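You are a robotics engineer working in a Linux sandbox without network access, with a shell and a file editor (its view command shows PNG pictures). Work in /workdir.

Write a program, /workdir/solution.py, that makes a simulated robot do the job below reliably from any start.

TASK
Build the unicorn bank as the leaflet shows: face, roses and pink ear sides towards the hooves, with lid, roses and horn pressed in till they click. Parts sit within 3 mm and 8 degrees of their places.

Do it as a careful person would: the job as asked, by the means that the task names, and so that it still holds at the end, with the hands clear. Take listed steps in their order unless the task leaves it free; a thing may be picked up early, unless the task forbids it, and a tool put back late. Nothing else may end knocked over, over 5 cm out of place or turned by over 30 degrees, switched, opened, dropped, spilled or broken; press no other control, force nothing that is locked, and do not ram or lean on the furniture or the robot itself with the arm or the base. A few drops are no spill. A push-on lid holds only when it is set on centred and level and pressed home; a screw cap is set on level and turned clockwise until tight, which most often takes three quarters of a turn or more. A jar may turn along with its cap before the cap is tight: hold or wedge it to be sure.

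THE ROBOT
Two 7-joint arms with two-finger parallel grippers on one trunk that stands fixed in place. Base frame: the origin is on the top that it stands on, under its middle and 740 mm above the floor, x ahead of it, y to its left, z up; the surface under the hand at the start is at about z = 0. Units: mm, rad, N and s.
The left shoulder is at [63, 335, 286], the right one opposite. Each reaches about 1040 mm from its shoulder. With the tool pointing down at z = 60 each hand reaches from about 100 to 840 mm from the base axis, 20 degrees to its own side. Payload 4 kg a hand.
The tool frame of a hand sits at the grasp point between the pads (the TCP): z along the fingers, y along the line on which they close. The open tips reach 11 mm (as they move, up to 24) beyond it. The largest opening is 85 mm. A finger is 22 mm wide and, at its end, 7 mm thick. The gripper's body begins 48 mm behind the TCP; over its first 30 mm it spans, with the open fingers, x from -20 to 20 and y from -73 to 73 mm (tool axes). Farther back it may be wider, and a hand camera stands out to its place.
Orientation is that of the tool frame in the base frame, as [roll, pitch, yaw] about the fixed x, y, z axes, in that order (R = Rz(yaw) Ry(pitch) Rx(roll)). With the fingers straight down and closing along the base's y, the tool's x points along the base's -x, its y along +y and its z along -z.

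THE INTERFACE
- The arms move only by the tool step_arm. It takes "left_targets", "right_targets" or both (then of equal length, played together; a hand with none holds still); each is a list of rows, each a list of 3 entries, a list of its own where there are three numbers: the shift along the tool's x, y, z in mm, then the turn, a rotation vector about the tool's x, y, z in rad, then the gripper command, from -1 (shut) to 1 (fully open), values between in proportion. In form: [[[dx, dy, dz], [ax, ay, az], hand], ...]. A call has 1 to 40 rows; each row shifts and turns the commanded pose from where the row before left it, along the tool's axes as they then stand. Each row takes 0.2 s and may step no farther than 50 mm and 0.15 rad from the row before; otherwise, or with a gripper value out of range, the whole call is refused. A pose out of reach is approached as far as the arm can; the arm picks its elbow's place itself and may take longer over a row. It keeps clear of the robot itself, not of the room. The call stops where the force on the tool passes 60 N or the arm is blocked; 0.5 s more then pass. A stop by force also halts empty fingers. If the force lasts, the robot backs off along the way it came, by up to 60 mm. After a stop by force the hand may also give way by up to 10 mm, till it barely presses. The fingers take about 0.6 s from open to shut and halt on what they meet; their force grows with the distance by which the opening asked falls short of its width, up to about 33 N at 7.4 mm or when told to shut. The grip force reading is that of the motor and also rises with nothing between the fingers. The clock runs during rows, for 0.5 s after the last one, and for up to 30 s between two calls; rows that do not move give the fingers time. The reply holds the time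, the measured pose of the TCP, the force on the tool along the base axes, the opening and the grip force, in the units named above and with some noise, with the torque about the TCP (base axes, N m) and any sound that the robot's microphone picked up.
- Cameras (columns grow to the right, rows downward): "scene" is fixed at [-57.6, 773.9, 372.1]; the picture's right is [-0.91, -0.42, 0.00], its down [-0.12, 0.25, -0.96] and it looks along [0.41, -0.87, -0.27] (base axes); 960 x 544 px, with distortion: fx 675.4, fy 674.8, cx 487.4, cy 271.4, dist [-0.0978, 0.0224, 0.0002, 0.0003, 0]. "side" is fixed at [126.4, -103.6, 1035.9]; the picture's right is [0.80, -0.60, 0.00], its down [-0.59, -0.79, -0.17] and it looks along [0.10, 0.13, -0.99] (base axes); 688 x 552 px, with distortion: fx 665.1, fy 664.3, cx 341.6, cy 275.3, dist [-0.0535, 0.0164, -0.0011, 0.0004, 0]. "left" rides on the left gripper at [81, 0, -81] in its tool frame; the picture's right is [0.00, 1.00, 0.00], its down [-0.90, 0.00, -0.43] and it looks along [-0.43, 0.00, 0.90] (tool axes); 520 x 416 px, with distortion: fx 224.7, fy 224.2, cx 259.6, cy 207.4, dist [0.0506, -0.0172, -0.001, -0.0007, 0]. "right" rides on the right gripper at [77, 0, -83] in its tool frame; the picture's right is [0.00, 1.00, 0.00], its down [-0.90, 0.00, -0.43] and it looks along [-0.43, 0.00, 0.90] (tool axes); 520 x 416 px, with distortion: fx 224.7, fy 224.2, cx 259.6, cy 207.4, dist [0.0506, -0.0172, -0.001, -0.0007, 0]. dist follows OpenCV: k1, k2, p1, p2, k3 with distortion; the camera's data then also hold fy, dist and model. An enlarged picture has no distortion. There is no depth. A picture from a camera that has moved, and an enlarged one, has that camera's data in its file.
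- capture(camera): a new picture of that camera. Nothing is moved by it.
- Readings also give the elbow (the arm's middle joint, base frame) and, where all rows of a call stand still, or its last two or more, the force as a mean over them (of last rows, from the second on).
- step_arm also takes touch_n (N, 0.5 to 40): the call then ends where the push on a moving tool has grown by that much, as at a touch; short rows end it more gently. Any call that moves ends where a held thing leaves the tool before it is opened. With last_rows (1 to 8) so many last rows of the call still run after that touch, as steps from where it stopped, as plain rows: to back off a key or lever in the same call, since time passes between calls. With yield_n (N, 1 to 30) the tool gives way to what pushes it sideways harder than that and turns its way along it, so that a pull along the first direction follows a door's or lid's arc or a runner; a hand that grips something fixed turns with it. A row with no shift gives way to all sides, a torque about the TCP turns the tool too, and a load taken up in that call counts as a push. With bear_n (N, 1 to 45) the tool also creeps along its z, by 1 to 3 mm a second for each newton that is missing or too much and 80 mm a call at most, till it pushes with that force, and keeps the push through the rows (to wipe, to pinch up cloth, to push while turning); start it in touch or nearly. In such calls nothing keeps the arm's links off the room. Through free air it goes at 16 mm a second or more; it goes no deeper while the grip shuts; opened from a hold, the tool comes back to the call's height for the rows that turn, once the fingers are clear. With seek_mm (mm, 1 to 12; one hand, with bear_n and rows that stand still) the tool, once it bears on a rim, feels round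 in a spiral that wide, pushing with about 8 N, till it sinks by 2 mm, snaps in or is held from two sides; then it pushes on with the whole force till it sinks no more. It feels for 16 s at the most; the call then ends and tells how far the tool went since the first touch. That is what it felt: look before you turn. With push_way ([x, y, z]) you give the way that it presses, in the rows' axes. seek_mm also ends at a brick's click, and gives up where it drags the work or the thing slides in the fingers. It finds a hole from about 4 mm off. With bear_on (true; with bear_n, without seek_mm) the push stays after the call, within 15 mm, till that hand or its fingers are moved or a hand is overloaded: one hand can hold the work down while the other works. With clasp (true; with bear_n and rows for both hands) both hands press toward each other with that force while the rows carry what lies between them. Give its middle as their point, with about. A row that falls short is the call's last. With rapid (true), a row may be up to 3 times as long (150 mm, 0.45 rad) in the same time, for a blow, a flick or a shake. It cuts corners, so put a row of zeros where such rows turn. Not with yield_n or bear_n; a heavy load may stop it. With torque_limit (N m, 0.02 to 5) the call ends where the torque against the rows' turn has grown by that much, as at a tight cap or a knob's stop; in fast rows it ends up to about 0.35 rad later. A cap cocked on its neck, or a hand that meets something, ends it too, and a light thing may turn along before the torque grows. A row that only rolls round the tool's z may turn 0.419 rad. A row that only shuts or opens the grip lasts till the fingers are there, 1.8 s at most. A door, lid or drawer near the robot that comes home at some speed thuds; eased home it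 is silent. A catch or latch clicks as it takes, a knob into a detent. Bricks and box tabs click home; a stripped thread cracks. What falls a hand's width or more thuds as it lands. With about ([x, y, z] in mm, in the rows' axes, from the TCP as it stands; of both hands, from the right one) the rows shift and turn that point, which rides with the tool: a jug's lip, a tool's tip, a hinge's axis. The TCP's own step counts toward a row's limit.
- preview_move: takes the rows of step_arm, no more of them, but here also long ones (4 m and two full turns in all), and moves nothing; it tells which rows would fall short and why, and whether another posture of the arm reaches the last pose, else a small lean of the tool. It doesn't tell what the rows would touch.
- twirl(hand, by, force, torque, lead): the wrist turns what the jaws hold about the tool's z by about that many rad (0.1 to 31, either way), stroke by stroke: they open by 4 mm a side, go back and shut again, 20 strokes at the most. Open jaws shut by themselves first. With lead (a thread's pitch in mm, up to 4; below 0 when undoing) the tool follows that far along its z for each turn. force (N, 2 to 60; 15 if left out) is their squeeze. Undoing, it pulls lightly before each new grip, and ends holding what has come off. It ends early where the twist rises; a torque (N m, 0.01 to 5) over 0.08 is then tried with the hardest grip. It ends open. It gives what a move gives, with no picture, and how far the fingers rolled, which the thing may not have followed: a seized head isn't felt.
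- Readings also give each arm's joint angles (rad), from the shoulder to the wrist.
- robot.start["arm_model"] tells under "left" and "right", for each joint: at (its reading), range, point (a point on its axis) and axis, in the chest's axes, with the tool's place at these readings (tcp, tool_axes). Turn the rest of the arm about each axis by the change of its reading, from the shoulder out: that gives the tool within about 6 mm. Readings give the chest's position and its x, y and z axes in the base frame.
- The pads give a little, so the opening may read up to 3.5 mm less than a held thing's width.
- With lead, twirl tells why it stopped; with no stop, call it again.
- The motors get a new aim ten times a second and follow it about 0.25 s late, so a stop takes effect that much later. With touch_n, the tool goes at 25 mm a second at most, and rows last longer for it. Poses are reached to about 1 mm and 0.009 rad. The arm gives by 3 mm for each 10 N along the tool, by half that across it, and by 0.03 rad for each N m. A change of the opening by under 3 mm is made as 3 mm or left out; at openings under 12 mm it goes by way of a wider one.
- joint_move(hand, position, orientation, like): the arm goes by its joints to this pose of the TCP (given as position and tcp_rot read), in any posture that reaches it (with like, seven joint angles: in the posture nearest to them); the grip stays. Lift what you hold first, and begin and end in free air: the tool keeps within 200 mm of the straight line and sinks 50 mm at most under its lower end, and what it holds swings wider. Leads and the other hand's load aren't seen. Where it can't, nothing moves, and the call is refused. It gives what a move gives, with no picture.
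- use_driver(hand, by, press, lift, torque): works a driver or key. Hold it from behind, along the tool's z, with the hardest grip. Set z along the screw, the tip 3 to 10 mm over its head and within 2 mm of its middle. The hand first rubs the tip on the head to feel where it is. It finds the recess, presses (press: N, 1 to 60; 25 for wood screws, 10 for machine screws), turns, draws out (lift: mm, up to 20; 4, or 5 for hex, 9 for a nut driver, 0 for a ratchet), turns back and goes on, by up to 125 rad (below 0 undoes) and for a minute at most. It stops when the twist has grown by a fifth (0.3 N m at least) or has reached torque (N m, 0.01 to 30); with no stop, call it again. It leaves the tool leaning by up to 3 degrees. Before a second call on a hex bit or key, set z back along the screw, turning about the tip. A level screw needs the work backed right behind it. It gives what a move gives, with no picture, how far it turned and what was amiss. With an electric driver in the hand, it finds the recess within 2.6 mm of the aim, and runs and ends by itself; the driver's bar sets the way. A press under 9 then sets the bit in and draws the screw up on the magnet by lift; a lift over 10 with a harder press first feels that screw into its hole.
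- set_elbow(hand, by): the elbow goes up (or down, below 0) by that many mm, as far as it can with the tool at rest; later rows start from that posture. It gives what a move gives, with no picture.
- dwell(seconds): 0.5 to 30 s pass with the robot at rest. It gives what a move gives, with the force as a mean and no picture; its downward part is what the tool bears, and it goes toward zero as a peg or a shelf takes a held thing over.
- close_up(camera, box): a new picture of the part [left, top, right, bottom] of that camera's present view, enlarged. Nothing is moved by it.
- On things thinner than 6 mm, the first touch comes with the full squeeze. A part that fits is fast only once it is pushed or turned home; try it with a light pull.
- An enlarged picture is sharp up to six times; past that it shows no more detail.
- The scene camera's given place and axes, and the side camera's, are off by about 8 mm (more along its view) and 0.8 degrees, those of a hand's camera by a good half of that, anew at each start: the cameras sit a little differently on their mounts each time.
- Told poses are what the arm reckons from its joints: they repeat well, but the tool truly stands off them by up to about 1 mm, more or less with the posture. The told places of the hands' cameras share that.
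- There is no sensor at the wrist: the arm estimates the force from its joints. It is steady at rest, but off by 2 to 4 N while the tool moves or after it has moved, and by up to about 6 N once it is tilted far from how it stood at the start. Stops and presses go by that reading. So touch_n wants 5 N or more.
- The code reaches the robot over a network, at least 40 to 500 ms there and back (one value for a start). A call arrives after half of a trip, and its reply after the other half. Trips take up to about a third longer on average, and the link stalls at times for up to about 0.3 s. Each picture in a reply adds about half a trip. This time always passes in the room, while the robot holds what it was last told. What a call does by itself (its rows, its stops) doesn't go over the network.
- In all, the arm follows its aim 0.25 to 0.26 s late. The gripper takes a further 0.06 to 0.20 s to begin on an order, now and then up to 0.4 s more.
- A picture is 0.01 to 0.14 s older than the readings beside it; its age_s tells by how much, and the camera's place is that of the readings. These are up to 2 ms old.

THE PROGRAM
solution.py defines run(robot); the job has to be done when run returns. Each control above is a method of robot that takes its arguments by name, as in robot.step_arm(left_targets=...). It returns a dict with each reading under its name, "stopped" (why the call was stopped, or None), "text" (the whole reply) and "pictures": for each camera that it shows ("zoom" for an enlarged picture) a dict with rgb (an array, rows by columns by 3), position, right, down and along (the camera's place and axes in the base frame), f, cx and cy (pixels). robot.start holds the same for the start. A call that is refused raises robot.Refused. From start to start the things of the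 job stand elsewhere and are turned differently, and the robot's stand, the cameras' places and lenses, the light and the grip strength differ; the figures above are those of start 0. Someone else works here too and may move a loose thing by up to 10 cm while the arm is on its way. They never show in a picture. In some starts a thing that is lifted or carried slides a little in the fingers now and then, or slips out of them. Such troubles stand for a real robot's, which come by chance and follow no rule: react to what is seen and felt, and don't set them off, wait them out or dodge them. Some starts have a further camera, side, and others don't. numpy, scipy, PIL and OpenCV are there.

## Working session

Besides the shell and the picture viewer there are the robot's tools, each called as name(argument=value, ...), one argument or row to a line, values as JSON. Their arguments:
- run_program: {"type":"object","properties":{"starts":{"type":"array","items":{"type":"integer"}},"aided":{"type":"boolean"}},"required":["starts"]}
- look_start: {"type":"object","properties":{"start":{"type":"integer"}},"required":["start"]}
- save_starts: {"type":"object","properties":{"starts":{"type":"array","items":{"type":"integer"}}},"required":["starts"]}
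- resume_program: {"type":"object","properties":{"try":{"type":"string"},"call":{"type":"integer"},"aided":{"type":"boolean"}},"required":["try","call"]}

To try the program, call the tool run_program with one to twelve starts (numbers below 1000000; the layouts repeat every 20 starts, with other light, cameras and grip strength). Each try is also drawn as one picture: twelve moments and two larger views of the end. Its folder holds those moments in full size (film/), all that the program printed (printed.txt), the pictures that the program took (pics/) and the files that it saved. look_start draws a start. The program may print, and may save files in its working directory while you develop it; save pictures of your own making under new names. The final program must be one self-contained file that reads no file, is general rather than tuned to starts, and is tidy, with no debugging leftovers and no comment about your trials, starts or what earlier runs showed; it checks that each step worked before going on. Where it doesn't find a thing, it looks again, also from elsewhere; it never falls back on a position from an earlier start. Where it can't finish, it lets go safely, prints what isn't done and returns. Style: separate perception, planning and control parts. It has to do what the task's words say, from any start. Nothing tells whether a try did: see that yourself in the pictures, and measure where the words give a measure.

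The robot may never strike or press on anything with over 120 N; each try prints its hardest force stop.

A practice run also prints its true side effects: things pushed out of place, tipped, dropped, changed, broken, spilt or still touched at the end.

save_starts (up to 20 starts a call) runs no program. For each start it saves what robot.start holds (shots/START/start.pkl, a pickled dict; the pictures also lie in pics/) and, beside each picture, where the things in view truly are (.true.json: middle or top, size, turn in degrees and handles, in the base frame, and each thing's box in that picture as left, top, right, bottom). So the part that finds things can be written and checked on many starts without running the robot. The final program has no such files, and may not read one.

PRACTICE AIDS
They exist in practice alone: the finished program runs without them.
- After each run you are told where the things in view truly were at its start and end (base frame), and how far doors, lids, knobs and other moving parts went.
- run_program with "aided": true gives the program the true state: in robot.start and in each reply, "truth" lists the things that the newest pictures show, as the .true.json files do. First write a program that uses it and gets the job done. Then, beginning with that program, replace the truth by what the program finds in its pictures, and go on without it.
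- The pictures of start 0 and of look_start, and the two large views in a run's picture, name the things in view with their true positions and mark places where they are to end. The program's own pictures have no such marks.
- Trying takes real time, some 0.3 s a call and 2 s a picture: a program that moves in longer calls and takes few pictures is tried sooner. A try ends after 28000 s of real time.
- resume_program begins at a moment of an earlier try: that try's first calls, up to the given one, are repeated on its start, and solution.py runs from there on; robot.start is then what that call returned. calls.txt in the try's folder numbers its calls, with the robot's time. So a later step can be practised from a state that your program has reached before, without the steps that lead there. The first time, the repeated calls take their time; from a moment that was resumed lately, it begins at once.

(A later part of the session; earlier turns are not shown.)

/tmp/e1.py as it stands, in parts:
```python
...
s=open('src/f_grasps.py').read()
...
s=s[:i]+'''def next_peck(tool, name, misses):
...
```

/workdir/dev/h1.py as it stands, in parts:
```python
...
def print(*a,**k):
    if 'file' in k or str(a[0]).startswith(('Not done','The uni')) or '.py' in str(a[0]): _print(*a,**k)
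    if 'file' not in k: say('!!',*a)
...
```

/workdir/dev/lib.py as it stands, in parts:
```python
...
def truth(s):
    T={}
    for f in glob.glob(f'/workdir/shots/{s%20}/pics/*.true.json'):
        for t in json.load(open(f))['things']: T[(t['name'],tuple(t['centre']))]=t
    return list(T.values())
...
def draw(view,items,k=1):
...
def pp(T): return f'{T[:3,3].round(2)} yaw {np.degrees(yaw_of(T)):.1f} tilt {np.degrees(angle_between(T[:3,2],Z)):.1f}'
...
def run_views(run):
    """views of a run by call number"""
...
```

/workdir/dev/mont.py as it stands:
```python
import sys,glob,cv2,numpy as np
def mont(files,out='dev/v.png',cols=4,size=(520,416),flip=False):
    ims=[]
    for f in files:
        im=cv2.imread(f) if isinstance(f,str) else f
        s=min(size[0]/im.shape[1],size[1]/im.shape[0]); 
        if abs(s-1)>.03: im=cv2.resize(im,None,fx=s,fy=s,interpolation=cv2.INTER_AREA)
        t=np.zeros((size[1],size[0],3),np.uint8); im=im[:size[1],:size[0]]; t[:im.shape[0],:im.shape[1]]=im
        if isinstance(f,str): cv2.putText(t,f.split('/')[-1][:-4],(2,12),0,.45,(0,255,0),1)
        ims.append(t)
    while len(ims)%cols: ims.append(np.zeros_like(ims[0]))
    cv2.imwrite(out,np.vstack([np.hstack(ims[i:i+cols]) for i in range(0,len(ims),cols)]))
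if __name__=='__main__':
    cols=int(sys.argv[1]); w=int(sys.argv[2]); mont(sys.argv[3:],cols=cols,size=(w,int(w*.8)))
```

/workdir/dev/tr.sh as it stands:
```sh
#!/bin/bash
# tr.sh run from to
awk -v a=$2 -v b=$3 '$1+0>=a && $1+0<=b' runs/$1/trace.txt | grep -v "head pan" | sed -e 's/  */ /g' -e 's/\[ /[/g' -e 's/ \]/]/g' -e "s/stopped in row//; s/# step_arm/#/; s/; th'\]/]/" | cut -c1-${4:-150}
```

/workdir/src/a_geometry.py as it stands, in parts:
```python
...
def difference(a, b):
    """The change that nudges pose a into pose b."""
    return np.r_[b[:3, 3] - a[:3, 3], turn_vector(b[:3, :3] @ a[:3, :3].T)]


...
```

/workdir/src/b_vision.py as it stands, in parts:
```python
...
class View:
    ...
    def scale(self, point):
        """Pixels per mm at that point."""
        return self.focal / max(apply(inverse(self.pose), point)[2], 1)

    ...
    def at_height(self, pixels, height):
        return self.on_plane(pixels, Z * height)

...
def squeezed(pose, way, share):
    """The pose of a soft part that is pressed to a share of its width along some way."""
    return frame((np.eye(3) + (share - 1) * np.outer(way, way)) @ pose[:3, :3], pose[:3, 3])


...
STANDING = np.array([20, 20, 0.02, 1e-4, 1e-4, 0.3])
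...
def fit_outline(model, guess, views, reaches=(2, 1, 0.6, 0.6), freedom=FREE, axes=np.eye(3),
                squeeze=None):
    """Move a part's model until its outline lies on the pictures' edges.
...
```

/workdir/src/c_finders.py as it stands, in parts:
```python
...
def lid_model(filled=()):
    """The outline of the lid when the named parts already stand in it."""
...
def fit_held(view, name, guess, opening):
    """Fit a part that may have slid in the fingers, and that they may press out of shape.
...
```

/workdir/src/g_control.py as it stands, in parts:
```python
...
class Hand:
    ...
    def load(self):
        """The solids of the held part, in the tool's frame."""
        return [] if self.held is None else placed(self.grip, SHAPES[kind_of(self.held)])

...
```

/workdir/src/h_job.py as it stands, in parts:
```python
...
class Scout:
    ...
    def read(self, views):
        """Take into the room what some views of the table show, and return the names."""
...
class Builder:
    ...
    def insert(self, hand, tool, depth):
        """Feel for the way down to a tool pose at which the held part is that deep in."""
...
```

run_program(
  starts=[24,21,26,39],
  aided=true,
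)

```text
start 24: the program ran to its end; ended at 154 s after 84 calls; force stops 0; side effects: kit bank horn is still touched; picture: runs/033_start24/film.png
truly, at the start (base frame, mm): bank cup middle [290.0, 7.0, 45.0], turned -81.0 degrees; face sleeve middle [377.0, 382.0, 47.0], turned 118.0 degrees; foam ear middle [332.0, -163.0, 35.0], turned -93.0 degrees; foam ear middle [329.0, -218.0, 35.0], turned -93.0 degrees; maned bank lid middle [259.0, 157.0, 28.0], turned 71.0 degrees; peg rose middle [451.0, -172.0, 10.0], turned 94.0 degrees; peg rose middle [402.0, 138.0, 14.0], turned -1.0 degrees; peg rose middle [408.0, -136.0, 10.0], turned 169.0 degrees; peg horn middle [254.0, -329.0, 12.0], turned -45.0 degrees; leaflet middle [599.0, -34.0, 133.0], turned -96.0 degrees; bank first parts board middle [328.0, 239.0, 5.0], turned -67.0 degrees; bank second parts board middle [289.0, -216.0, 11.0], turned -93.0 degrees
truly, at the end (base frame, mm): bank cup middle [290.0, 7.0, 45.0], turned -81.0 degrees; face sleeve middle [377.0, 382.0, 47.0], turned 118.0 degrees; foam ear middle [332.0, -163.0, 35.0], turned -93.0 degrees; foam ear middle [329.0, -218.0, 35.0], turned -93.0 degrees; maned bank lid middle [259.0, 157.0, 28.0], turned 71.0 degrees; peg rose middle [451.0, -172.0, 10.0], turned 94.0 degrees; peg rose middle [402.0, 138.0, 14.0], turned -1.0 degrees; peg rose middle [408.0, -136.0, 10.0], turned 169.0 degrees; peg horn middle [255.0, -331.0, 12.0], turned -47.0 degrees; bank second parts board middle [289.0, -216.0, 11.0], turned -93.0 degrees
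, in build
    self.fetch(hand,'horn')
    ~~~~~~~~~~^^^^^^^^^^^^^
  File "solution.py", line 2197, in fetch
    return self.pick(hand, name, grasps, costs)
           ~~~~~~~~~^^^^^^^^^^^^^^^^^^^^^^^^^^^
  File "solution.py", line 2371, in g
    try: r=f(self,*a,**k)
           ~^^^^^^^^^^^^^
  File "solution.py", line 2216, in pick
    hand.set_opening(handling.tight)
    ~~~~~~~~~~~~~~~~^^^^^^^^^^^^^^^^
  File "solution.py", line 2446, in probe
    raise SystemError('done')
SystemError: done

start 21: the program ran to its end; ended at 178 s after 88 calls; force stops 0; side effects: kit bank horn is still touched; picture: runs/033_start21/film.png
truly, at the start (base frame, mm): bank cup middle [320.0, -22.0, 45.0], turned -87.0 degrees; face sleeve middle [432.0, 310.0, 47.0], turned 62.0 degrees; foam ear middle [365.0, -200.0, 35.0], turned -90.0 degrees; foam ear middle [365.0, -255.0, 35.0], turned -90.0 degrees; maned bank lid middle [216.0, 209.0, 27.0], turned 157.0 degrees; peg rose middle [181.0, -289.0, 10.0], turned -20.0 degrees; peg rose middle [247.0, -298.0, 19.0], turned 14.0 degrees; peg rose middle [270.0, -136.0, 10.0], turned 5.0 degrees; peg horn middle [217.0, -248.0, 14.0], turned 178.0 degrees; leaflet middle [580.0, -84.0, 133.0], turned -100.0 degrees; bank first parts board middle [326.0, 194.0, 5.0], turned -86.0 degrees; bank second parts board middle [325.0, -255.0, 11.0], turned -90.0 degrees
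truly, at the end (base frame, mm): bank cup middle [320.0, -22.0, 45.0], turned -87.0 degrees; face sleeve middle [432.0, 310.0, 47.0], turned 62.0 degrees; foam ear middle [365.0, -200.0, 35.0], turned -90.0 degrees; foam ear middle [365.0, -255.0, 35.0], turned -90.0 degrees; maned bank lid middle [216.0, 209.0, 27.0], turned 157.0 degrees; peg rose middle [181.0, -289.0, 10.0], turned -20.0 degrees; peg rose middle [247.0, -298.0, 19.0], turned 14.0 degrees; peg rose middle [270.0, -136.0, 10.0], turned 5.0 degrees; peg horn middle [217.0, -248.0, 14.0], turned -141.0 degrees; bank second parts board middle [325.0, -255.0, 11.0], turned -90.0 degrees; leaflet middle [580.0, -84.0, 133.0], turned -100.0 degrees
, in build
    self.fetch(hand,'horn')
    ~~~~~~~~~~^^^^^^^^^^^^^
  File "solution.py", line 2197, in fetch
    return self.pick(hand, name, grasps, costs)
           ~~~~~~~~~^^^^^^^^^^^^^^^^^^^^^^^^^^^
  File "solution.py", line 2371, in g
    try: r=f(self,*a,**k)
           ~^^^^^^^^^^^^^
  File "solution.py", line 2216, in pick
    hand.set_opening(handling.tight)
    ~~~~~~~~~~~~~~~~^^^^^^^^^^^^^^^^
  File "solution.py", line 2446, in probe
    raise SystemError('done')
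SystemError: done

start 26: the program ran to its end; ended at 138 s after 87 calls; force stops 0; side effects: kit bank horn is still touched; picture: runs/033_start26/film.png
truly, at the start (base frame, mm): bank cup middle [248.0, 20.0, 45.0], turned -93.0 degrees; face sleeve middle [350.0, 333.0, 48.0], turned 177.0 degrees; foam ear middle [275.0, -122.0, 35.0], turned -87.0 degrees; foam ear middle [278.0, -177.0, 35.0], turned -87.0 degrees; maned bank lid middle [206.0, 251.0, 28.0], turned 6.0 degrees; peg rose middle [220.0, 131.0, 19.0], turned -7.0 degrees; peg rose middle [144.0, -67.0, 10.0], turned 7.0 degrees; peg rose middle [142.0, -116.0, 19.0], turned -177.0 degrees; peg horn middle [404.0, -93.0, 8.0], turned -116.0 degrees; leaflet middle [542.0, -25.0, 133.0], turned -88.0 degrees; bank second parts board middle [238.0, -179.0, 11.0], turned -87.0 degrees; bank first parts board middle [287.0, 206.0, 5.0], turned -95.0 degrees
truly, at the end (base frame, mm): bank cup middle [248.0, 20.0, 45.0], turned -93.0 degrees; face sleeve middle [350.0, 333.0, 48.0], turned 177.0 degrees; foam ear middle [275.0, -122.0, 35.0], turned -87.0 degrees; foam ear middle [278.0, -177.0, 35.0], turned -87.0 degrees; maned bank lid middle [206.0, 251.0, 28.0], turned 6.0 degrees; peg rose middle [220.0, 131.0, 19.0], turned -7.0 degrees; peg rose middle [144.0, -67.0, 10.0], turned 7.0 degrees; peg rose middle [142.0, -116.0, 19.0], turned -177.0 degrees; peg horn middle [404.0, -93.0, 8.0], turned -74.0 degrees; leaflet middle [542.0, -25.0, 133.0], turned -88.0 degrees; bank second parts board middle [238.0, -179.0, 11.0], turned -87.0 degrees; bank first parts board middle [287.0, 206.0, 5.0], turned -95.0 degrees
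, in build
    self.fetch(hand,'horn')
    ~~~~~~~~~~^^^^^^^^^^^^^
  File "solution.py", line 2197, in fetch
    return self.pick(hand, name, grasps, costs)
           ~~~~~~~~~^^^^^^^^^^^^^^^^^^^^^^^^^^^
  File "solution.py", line 2371, in g
    try: r=f(self,*a,**k)
           ~^^^^^^^^^^^^^
  File "solution.py", line 2216, in pick
    hand.set_opening(handling.tight)
    ~~~~~~~~~~~~~~~~^^^^^^^^^^^^^^^^
  File "solution.py", line 2446, in probe
    raise SystemError('done')
SystemError: done

start 39: the program ran to its end; ended at 136 s after 82 calls; force stops 0; side effects: kit bank horn is still touched; picture: runs/033_start39/film.png
truly, at the start (base frame, mm): bank cup middle [330.0, 158.0, 45.0], turned -100.0 degrees; face sleeve middle [405.0, 463.0, 49.0], turned 154.0 degrees; foam ear middle [354.0, 7.0, 35.0], turned -90.0 degrees; foam ear middle [354.0, -48.0, 35.0], turned -90.0 degrees; maned bank lid middle [280.0, 334.0, 28.0], turned 10.0 degrees; peg rose middle [297.0, 81.0, 10.0], turned 99.0 degrees; peg rose middle [403.0, -130.0, 19.0], turned 87.0 degrees; peg rose middle [238.0, -140.0, 19.0], turned 91.0 degrees; peg horn middle [335.0, -210.0, 8.0], turned -7.0 degrees; bank second parts board middle [314.0, -48.0, 11.0], turned -90.0 degrees; bank first parts board middle [349.0, 353.0, 5.0], turned -80.0 degrees; leaflet middle [611.0, 179.0, 133.0], turned -88.0 degrees
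truly, at the end (base frame, mm): bank cup middle [330.0, 158.0, 45.0], turned -100.0 degrees; face sleeve middle [405.0, 463.0, 49.0], turned 154.0 degrees; foam ear middle [354.0, 7.0, 35.0], turned -90.0 degrees; foam ear middle [354.0, -48.0, 35.0], turned -90.0 degrees; maned bank lid middle [280.0, 334.0, 28.0], turned 10.0 degrees; peg rose middle [297.0, 81.0, 10.0], turned 99.0 degrees; peg rose middle [403.0, -130.0, 19.0], turned 87.0 degrees; peg rose middle [238.0, -140.0, 19.0], turned 91.0 degrees; peg horn middle [337.0, -211.0, 8.0], turned 33.0 degrees; bank second parts board middle [314.0, -48.0, 11.0], turned -90.0 degrees
, in build
    self.fetch(hand,'horn')
    ~~~~~~~~~~^^^^^^^^^^^^^
  File "solution.py", line 2197, in fetch
    return self.pick(hand, name, grasps, costs)
           ~~~~~~~~~^^^^^^^^^^^^^^^^^^^^^^^^^^^
  File "solution.py", line 2371, in g
    try: r=f(self,*a,**k)
           ~^^^^^^^^^^^^^
  File "solution.py", line 2216, in pick
    hand.set_opening(handling.tight)
    ~~~~~~~~~~~~~~~~^^^^^^^^^^^^^^^^
  File "solution.py", line 2446, in probe
    raise SystemError('done')
SystemError: done
```

```bash
cd /workdir && for s in 24 21 26 39; do echo == $s; grep "grasp \[" runs/033_start$s/trace.txt | sed -e 's/  */ /g' | cut -c1-120; grep probe runs/033_start$s/trace.txt | grep -v "^ *[0-9]* !!" | awk '{printf "%s:%s/%s/%s%s  ",$3,$4,$5,$6,($7=="None"?"":$7$8)}'; echo; grep heard runs/033_start$s/trace.txt | cut -c1-80; done
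```

```text
== 24
 35 grasp [1.25 1.19 9.23] point [ 0.56 0.53 -0.64] cam [-0.47 -0.44 -0.77] tilt 36
22:21.7/0.0/0.1  21:20.6/1.0/0.7  20.5:20.6/0.3/0.0  20:20.6/2.7/3.4  19.5:20.6/3.5/4.0  19:20.6/4.2/5.2  18.5:20.3/7.5/7.2  18:20.3/8.5/8.0  17.5:20.6/8.7/8.8  17:20.6/11.4/11.5  16:20.6/16.2/16.1  15:20.6/20.8/20.8  14:20.6/25.2/24.5  20:21.3/1.9/1.1  19:21.3/6.8/7.1  line:2446,/in/probe  
== 21
 39 grasp [ 0.2 -0.19 5.27] point [ 0.47 -0.44 -0.77] cam [-0.56 0.52 -0.64] tilt 40
22:21.6/0.0/0.1  21:20.8/0.3/0.4  20.5:20.8/0.0/0.0  20:20.8/1.8/2.2  19.5:20.8/2.9/2.4  19:20.8/4.9/4.2  18.5:20.8/5.7/5.2  18:20.8/7.7/7.2  17.5:20.8/7.3/7.9  17:20.4/10.2/9.6  16:20.4/12.7/12.3  15:20.4/15.4/15.7  14:20.4/15.8/15.8  20:20.8/0.4/0.4  19:20.8/4.6/3.8  line:2446,/in/probe  
== 26
 38 grasp [0.73 1.04 3.23] point [-0.44 -0.63 -0.64] cam [ 0.37 0.53 -0.77] tilt 53
22:22.4/0.0/0.0  21:20.8/0.3/1.0  20.5:21.1/0.7/0.0  20:20.8/2.4/2.8  19.5:20.8/3.4/3.3  19:20.8/6.7/6.8  18.5:20.8/6.7/7.4  18:20.8/7.4/8.0  17.5:20.8/10.7/10.5  17:20.8/11.7/11.3  16:20.8/14.8/14.8  15:20.5/18.1/18.1  14:19.5/21.7/21.6  20:20.5/0.0/0.1  19:19.8/1.7/1.5  line:2446,/in/probe  
== 39
 33 grasp [-1.24 -0.27 7.23] point [ 0.75 0.16 -0.64] cam [-0.63 -0.14 -0.77] tilt 52
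22:22.0/0.0/0.0  21:20.9/0.2/0.1  20.5:20.9/0.1/0.1  20:20.9/1.6/1.4  19.5:20.9/2.2/2.7  19:20.5/3.2/3.7  18.5:20.5/5.6/5.7  18:20.5/5.8/5.6  17.5:20.5/8.1/8.3  17:20.5/11.4/10.9  16:20.5/14.6/14.8  15:20.5/17.2/17.0  14:20.5/17.6/17.3  20:20.9/0.6/0.8  19:20.5/4.7/4.3  line:2446,/in/probe  
```

```bash
cd /workdir && grep -H "left the tool" runs/0[23]*/trace.txt | cut -c1-110; for r in $(grep -l "left the tool" runs/03*/trace.txt); do d=$(dirname $r); n=$(grep "left the tool" $r | head -1 | awk '{print $1}'); echo $d; awk -v n=$n '$1>=n-5 && $1<=n' $d/calls.txt | tr '\n' ';'; echo; done; grep -c " pick " runs/03[02]*/trace.txt | tr '\n' ' '
```

```text
runs/027_start9/trace.txt: 237    # joint_move ['heard: thud', 'stopped (right hand): the held thing left the 
runs/027_start9/trace.txt:<run_path>.Trouble: the right arm stopped on its way: stopped (right hand): the held
runs/032_start24/trace.txt:  45    # step_arm ['stopped in row 3 (left hand): the held thing left the tool; th
runs/032_start24/trace.txt: 236    # joint_move ['stopped (right hand): the held thing left the tool; the comm
runs/032_start24/trace.txt: 236 !! blue rose: the right arm stopped on its way: stopped (right hand): the held
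runs/032_start30/trace.txt: 182    # joint_move ['stopped (left hand): the held thing left the tool; the comma
runs/032_start30/trace.txt: 182 !! pink rose: the left arm stopped on its way: stopped (left hand): the held t
runs/032_start31/trace.txt:  41    # joint_move ['stopped (left hand): the held thing left the tool; the comma
runs/032_start31/trace.txt:  41 !! sleeve: the left arm stopped on its way: stopped (left hand): the held thin
runs/032_start31/trace.txt: 449    # step_arm ['stopped in row 3 (right hand): the held thing left the tool; t
runs/032_start33/trace.txt: 275    # joint_move ['stopped (right hand): the held thing left the tool; the comm
runs/032_start33/trace.txt: 275 !! yellow rose: the right arm stopped on its way: stopped (right hand): the he
runs/032_start33/trace.txt: 406    # joint_move ['stopped (right hand): the held thing left the tool; the comm
runs/032_start33/trace.txt: 406 !! right ear: the right arm stopped on its way: stopped (right hand): the held
runs/032_start24
40 101.3 s step_arm;41 103.3 s step_arm;42 104.7 s step_arm;43 105.8 s step_arm;44 107.6 s step_arm;45 109.2 s step_arm;
runs/032_start30
177 409.9 s step_arm;178 410.9 s step_arm;179 412.6 s step_arm;180 413.9 s step_arm;181 414.1 s close_up;182 418.5 s joint_move;
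runs/032_start31
36 106.2 s step_arm;37 107.5 s step_arm;38 109.4 s step_arm;39 110.9 s step_arm;40 111.3 s close_up;41 113.8 s joint_move;
runs/032_start33
270 646.2 s step_arm;271 647.3 s step_arm;272 649.0 s step_arm;273 650.4 s step_arm;274 650.6 s close_up;275 656.2 s joint_move;
runs/030_start24/trace.txt:0 runs/030_start25/trace.txt:10 runs/030_start32/trace.txt:2 runs/030_start9/trace.txt:8 runs/032_start21/trace.txt:9 runs/032_start24/trace.txt:13 runs/032_start26/trace.txt:8 runs/032_start30/trace.txt:6 runs/032_start31/trace.txt:12 runs/032_start33/trace.txt:13 runs/032_start37/trace.txt:16 runs/032_start39/trace.txt:8 
```

```bash
cd /workdir && python3 - <<'EOF'
import sys;sys.path.insert(0,'dev')
from lib import *
import re
# close-up pictures of ears from the glance views in a run, and a survey picture
out=[]
t=open('runs/032_start39/trace.txt').read().split('\n')
ns=[int(l.split()[0]) for l in t if ' fit left ear' in l or 'seated left ear' in l]
V=run_views('runs/032_start39')
for n in ns[:3]: out.append(cv2.imread(V[n].file))
k=sorted(V)[0]; out.append(cv2.imread(V[k].file)); print(V[k].size, V[k].scale(V[k].at_height(V[k].size/2,0)))
h=min(o.shape[0] for o in out)
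im=np.hstack([cv2.resize(o,(400,320)) for o in out]);cv2.imwrite('dev/v.png',im)
EOF
```

```text
[520 417] 0.880703694330618
```

View /workdir/dev/v.png

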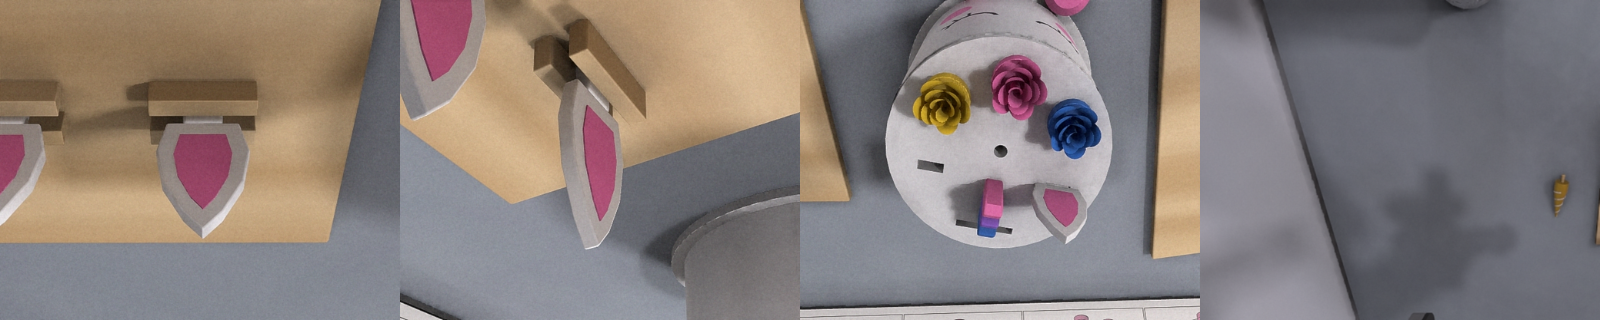

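```bash
cd /workdir && dev/tr.sh 032_start26 50 85 150 | grep -v "leave\|TOUCH" | head -24; echo; dev/tr.sh 032_start37 0 100 130 | grep "fit cup\|read\|seated\|fit lid" | head -14
```

```text
 50 peck True depth 67.0 off [0.6 -0.3 -0.6] open 3.2
 55 check left sleeve [136s]
 58 fit cup [256.3 18.5 0.] yaw -93.4 tilt 0.0 0.59 [-0.4 0.1 -0.]
 58 seated sleeve (array([0.83, -0.11, -0.77]), array([0.01, 0.01, 0.03]))
 58 advance left lid [141s]
 60 fit lid [206.5 251.4 21.9] yaw 6.1 tilt 0.1 1.0 [-0.5 -0.4 0.5]
 60 building_grasps 4 4.2 0.0s
 60 pick left lid [146s]
 62 grasp [-0. 25.1 11.9] point [-0. 0.71 -0.71] cam [-0. 0.71 0.71] tilt 45
 63 confirm [0.11 -0.04 -0.]
 70 set_in left lid [160s]
 71 held lid [3.58 -0.24 -3.3] [-0.2 -5.4 1.9] 0.37
 71 !! lid: no clear way for the left hand
 71 advance left lid [161s]
 71 set_in left lid [161s]
 72 held lid [0.32 0.15 -0.23] [-1.7 -0.6 1.4] 0.36
 72 !! lid: no clear way for the left hand
 72 advance left lid [164s]
 72 set_in left lid [164s]
 73 held lid [-2.47 0.04 2.17] [-0.2 3.8 1.6] 0.36
 74 refused joint_move it found no way there; nothing moved
 79 fit cup [257.2 18. -0.] yaw -93.8 tilt 0.0 0.82 [-1.2 0.5 0.]
 80 held lid [-0.12 -0.27 0.87] [0.3 1.7 -4.8] 0.44
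 80 insert slant 45 true-est part [0.7 0.3 -2.1] bank [1.2 -0.4 0.]

 14 read 6 blue [183 209 11]; board [314 339 0]; cup [343 83 0] -88; horn [404 -131 14]; leaflet [480 86 0]; left ear [355 -53 21]
 17 fit lid [234.5 336.4 15.6] yaw -157.9 tilt 0.6 1.0 [0.6 -0.4 6.8]
 19 fit lid [231.3 339.3 18.6] yaw -158.4 tilt 0.5 1.0 [3.7 -3.3 3.8]
 21 fit lid [236.4 337.7 16.3] yaw -157.7 tilt 0.4 1.0 [-1.4 -1.7 6.1]
 23 fit lid [236.9 336.4 15.8] yaw -157.9 tilt 0.6 1.0 [-1.9 -0.4 6.6]
 25 fit lid [230.8 334.1 18.8] yaw -158.3 tilt 0.4 1.0 [4.2 1.9 3.6]
 25 fit lid [235.4 336.3 21.8] yaw -158.1 tilt 0.1 1 [-0.4 -0.3 0.6]
 43 fit cup [339.3 85. 0.] yaw -87.4 tilt 0.0 0.81 [-0.3 0.3 -0.]
 56 fit cup [338.7 84.9 -0.] yaw -87.4 tilt 0.0 0.71 [0.3 0.4 0.]
 56 seated sleeve (array([0.61, -0.1 , -0.57]), array([-0.04, 0.04, 0.28]))
 58 fit lid [235.3 336.4 21.7] yaw -158.0 tilt 0.1 1.0 [-0.3 -0.3 0.7]
 74 fit cup [338.2 85.6 -0.] yaw -91.4 tilt 0.0 0.86 [-0.2 -0.8 0.]
 86 seated lid (array([-0.52, 0.14, 0.03]), array([0.03, 0.18, 0.11]))
 98 fit lid [331.6 82.3 92.1] yaw -91.3 tilt 0.3 0.96 [5.3 2.7 1.3]
```

```bash
cd /workdir && cat > dev/t41.py <<'EOF'
import sys;sys.path.insert(0,'dev')
from lib import *
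V=run_views('runs/032_start26');T,H=pickle.load(open('runs/032_start26/truth.pkl','rb'))
ims=[]
for n,name,guess in H:
    if name=='lid':
        v=V[n];print(n,v.opening)
        for op in (5.8,5.0,6.5,7.2,8):
            f=fit_held(v,'lid',guess,op);print(op,round(f.support,2),difference(inverse(v.tool)@guess,inverse(v.tool)@f.pose).round(2))
        ims.append(draw(v,[(lid_model(),squeezed(guess,v.tool[:3,1],5.8/8))],1));break
V=run_views('runs/032_start37');S=pickle.load(open('runs/032_start37/states.pkl','rb'))
cup=[s for l,s in S if s['n']<=74][-1]['poses']['cup']
v=V[74];ims.append(draw(v,[(sleeved_outline,cup)],1))
f=fit_outline(sleeved_outline,cup,[v],(3,2,1,.6,.6),STANDING);ims.append(draw(v,[(sleeved_outline,f.pose)],1));print(pp(cup),pp(f.pose))
cv2.imwrite('dev/v.png',np.hstack([cv2.resize(i,(520,416)) for i in ims]))
EOF
python3 dev/t41.py
```

```text
71 5.1
5.8 0.33 [-4.47 -0.17  6.7   0.03  0.06 -0.  ]
5.0 0.36 [ 4.1  -0.32 -3.78  0.05 -0.11  0.03]
6.5 0.26 [-2.23 -0.7   1.82 -0.26  0.12 -0.36]
7.2 0.18 [-0.58 -0.22  0.48  0.02 -0.    0.21]
8 0.15 [-3.25 -0.14  2.9  -0.17  0.13  0.1 ]Traceback (most recent call last):
  File "/workdir/dev/t41.py", line 13, in <module>
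    v=V[74];ims.append(draw(v,[(sleeved_outline,cup)],1))
      ~^^^^
KeyError: 74
```

View /workdir/dev/v.png

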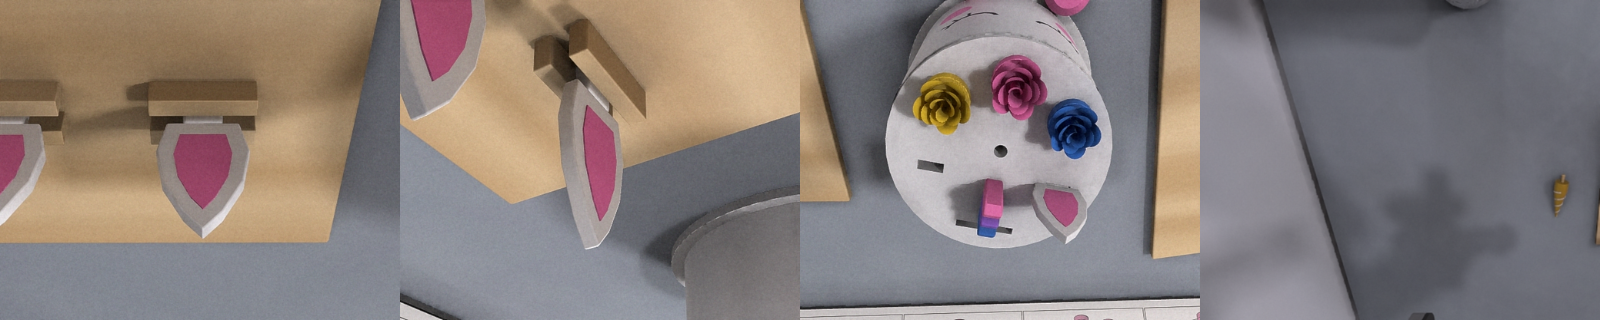

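```bash
cd /workdir && sed -i 's/v=V\[74\]/v=V[max(k for k in V if k<=74)]/' dev/t41.py && python3 dev/t41.py | tail -1
```

```text
[338.67  84.95  -0.  ] yaw -87.4 tilt 0.0 [338.23  85.6   -0.01] yaw -91.4 tilt 0.0
```

View /workdir/dev/v.png

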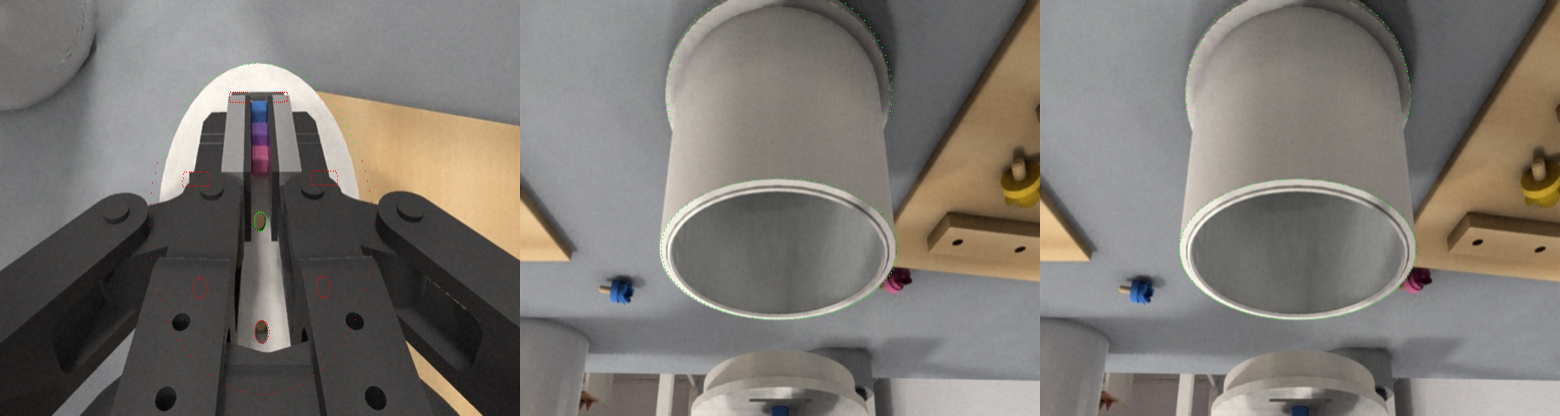

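```bash
cd /workdir && for k in lid sleeve horn pink blue yellow; do echo -n "$k: "; cat runs/03[02]*/trace.txt | grep " held $k" | awk '{print $NF}' | sort -n | tr '\n' ' ' | cut -c1-200; echo; done; grep -h -A12 "pick .* lid" runs/03[02]*/trace.txt | grep "grasp \[\|held lid" | sed -e 's/  */ /g' -e 's/\[ /[/g' | awk '/grasp/{printf "\n%s ", $0} /held/{printf "%s ", $NF}' | sed 's/.*point//' | cut -c1-100; cat dev/t21.py | head -30
```

```text
lid: 0.28 0.28 0.28 0.28 0.28 0.29 0.29 0.36 0.36 0.37 0.44 0.84 0.87 0.89 0.91 0.94 0.94 0.95 0.95 0.95 0.97 0.97 0.97 0.98 0.98 0.98 0.99 0.99 1.0 

sleeve: 0.45 0.66 0.72 0.73 0.74 0.76 0.76 0.77 0.8 0.81 0.82 0.82 0.83 0.83 0.83 0.85 0.85 0.87 0.87 0.88 0.89 0.91 0.91 0.95 

horn: 0.25 0.26 0.27 0.28 0.28 0.28 0.29 0.35 0.47 0.56 0.6 0.66 0.68 0.68 0.7 0.73 0.76 0.76 0.76 0.76 0.76 0.77 0.77 0.78 0.79 0.79 0.8 0.8 0.88 

pink: 0.82 0.82 0.85 0.85 0.86 0.86 0.87 0.88 0.89 0.9 0.9 0.91 0.93 0.93 0.93 0.94 0.97 

blue: 0.79 0.8 0.81 0.86 0.87 0.88 0.91 0.91 0.92 0.92 0.94 0.94 0.95 0.95 0.96 0.96 0.97 0.97 0.97 0.98 

yellow: 0.81 0.84 0.85 0.85 0.86 0.87 0.89 0.9 0.9 0.9 0.92 0.92 0.92 0.93 0.94 0.94 0.95 0.95 0.99 


 [-0. -0.71 -0.71] cam [0. -0.71 0.71] tilt 38 0.97 0.98 
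 [0. -0.5 -0.87] cam [0. -0.87 0.5 ] tilt 30 0.28 0.28 
 [0. 0. -1.] cam [0. -1. 0.] tilt 0 0.94 0.94 
 [-0. -0.5 -0.87] cam [0. -0.87 0.5 ] tilt 36 1.0 0.98 
 [-0. 0.5 -0.87] cam [0. -0.87 -0.5 ] tilt 30 0.91 0.87 
 [-0. 0.71 -0.71] cam [-0. 0.71 0.71] tilt 45 0.37 0.36 
 [0. -0. -1.] cam [0. -1. 0.] tilt 0 0.98 0.95 
 [0. -0.26 -0.97] cam [-0. -0.97 0.26] tilt 15 0.99 0.97 
 [0. -0.26 -0.97] cam [-0. -0.97 0.26] tilt 15 0.99 0.95 
 [0. -0.71 -0.71] cam [-0. 0.71 -0.71] tilt 45 0.84 0.89 
 [0. -0.71 -0.71] cam [0. -0.71 0.71] tilt 45 0.97 0.95 
from lib import *
import time
def room_of(s):
    room=Room();P=room.poses;T=truth(s);seen=set();ears=list(EAR_SLOTS);roses=list(ROSE_HOLES)
    for t in T:
        n,c,y=t['name'],np.array(t['centre'],float),t['yaw']*DEG
        if 'second' in n: P['rack']=level_frame(c*[1,1,0],y)
        elif 'first' in n: P['board']=level_frame(c*[1,1,0],y)
        elif 'cup' in n: P['cup']=level_frame(c*[1,1,0],y)@frame(place=(0,8,0))
        elif 'leaflet' in n: P['leaflet']=level_frame(c*[1,1,0],y)@frame(place=(0,-98,0))
        elif 'rose' in n or 'horn' in n:
            ax=heading(y)*np.sin(t['tilt']*DEG)+Z*np.cos(t['tilt']*DEG)
            P['horn' if 'horn' in n else roses.pop()]=(c,y,t['tilt']*DEG)
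    for n in EAR_STANDS: P[n]=P['rack']@frame(place=EAR_STANDS[n])
    return room
if __name__=='__main__':
    d=pickle.load(open('/workdir/shots/17/start.pkl','rb'));chest=frame(np.transpose(d['chest axes']),d['chest position'])
    arm=Arm(d['arm_model']['right'],chest)
    room=room_of(17);P=room.poses
    for k in('blue','pink','yellow','horn'): P.pop(k)
    for n in('sleeve','lid','blue','pink','yellow','left ear','right ear'): P[n]=room.seat(n);room.built.append(n)
    P['horn']=level_frame((330,-280,-1),3.0)@lying_pose('horn')
    t=time.time();G,c=building_grasps(arm,room,room.solids(['horn']),'horn');print(len(G),time.time()-t)
    for i in c.argsort()[:8]: print(G[i,:3,3]+23*G[i,:3,2],G[i,:3,2],c[i])
    t=time.time();G,c=shifting_grasps(arm,room,room.solids(['horn']),'horn');print(len(G),time.time()-t)
    for i in c.argsort()[:3]: print(G[i,:3,3]+23*G[i,:3,2],G[i,:3,2],c[i])
    t=time.time();p,c2=resting_poses(arm,room,room.solids(['horn']),'horn',inverse(G[c.argmin()]));print(np.isfinite(c2).sum(),pp(p[c2.argmin()]),time.time()-t)
    P['blue']=frame(turn(X*np.pi),(330,-350,16))
    t=time.time();G,c=shifting_grasps(arm,room,room.solids(['blue']),'blue');print(len(G),time.time()-t)
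    for i in c.argsort()[:3]: print(G[i,:3,3]+23*G[i,:3,2],G[i,:3,2],G[i,:3,0],c[i])
```

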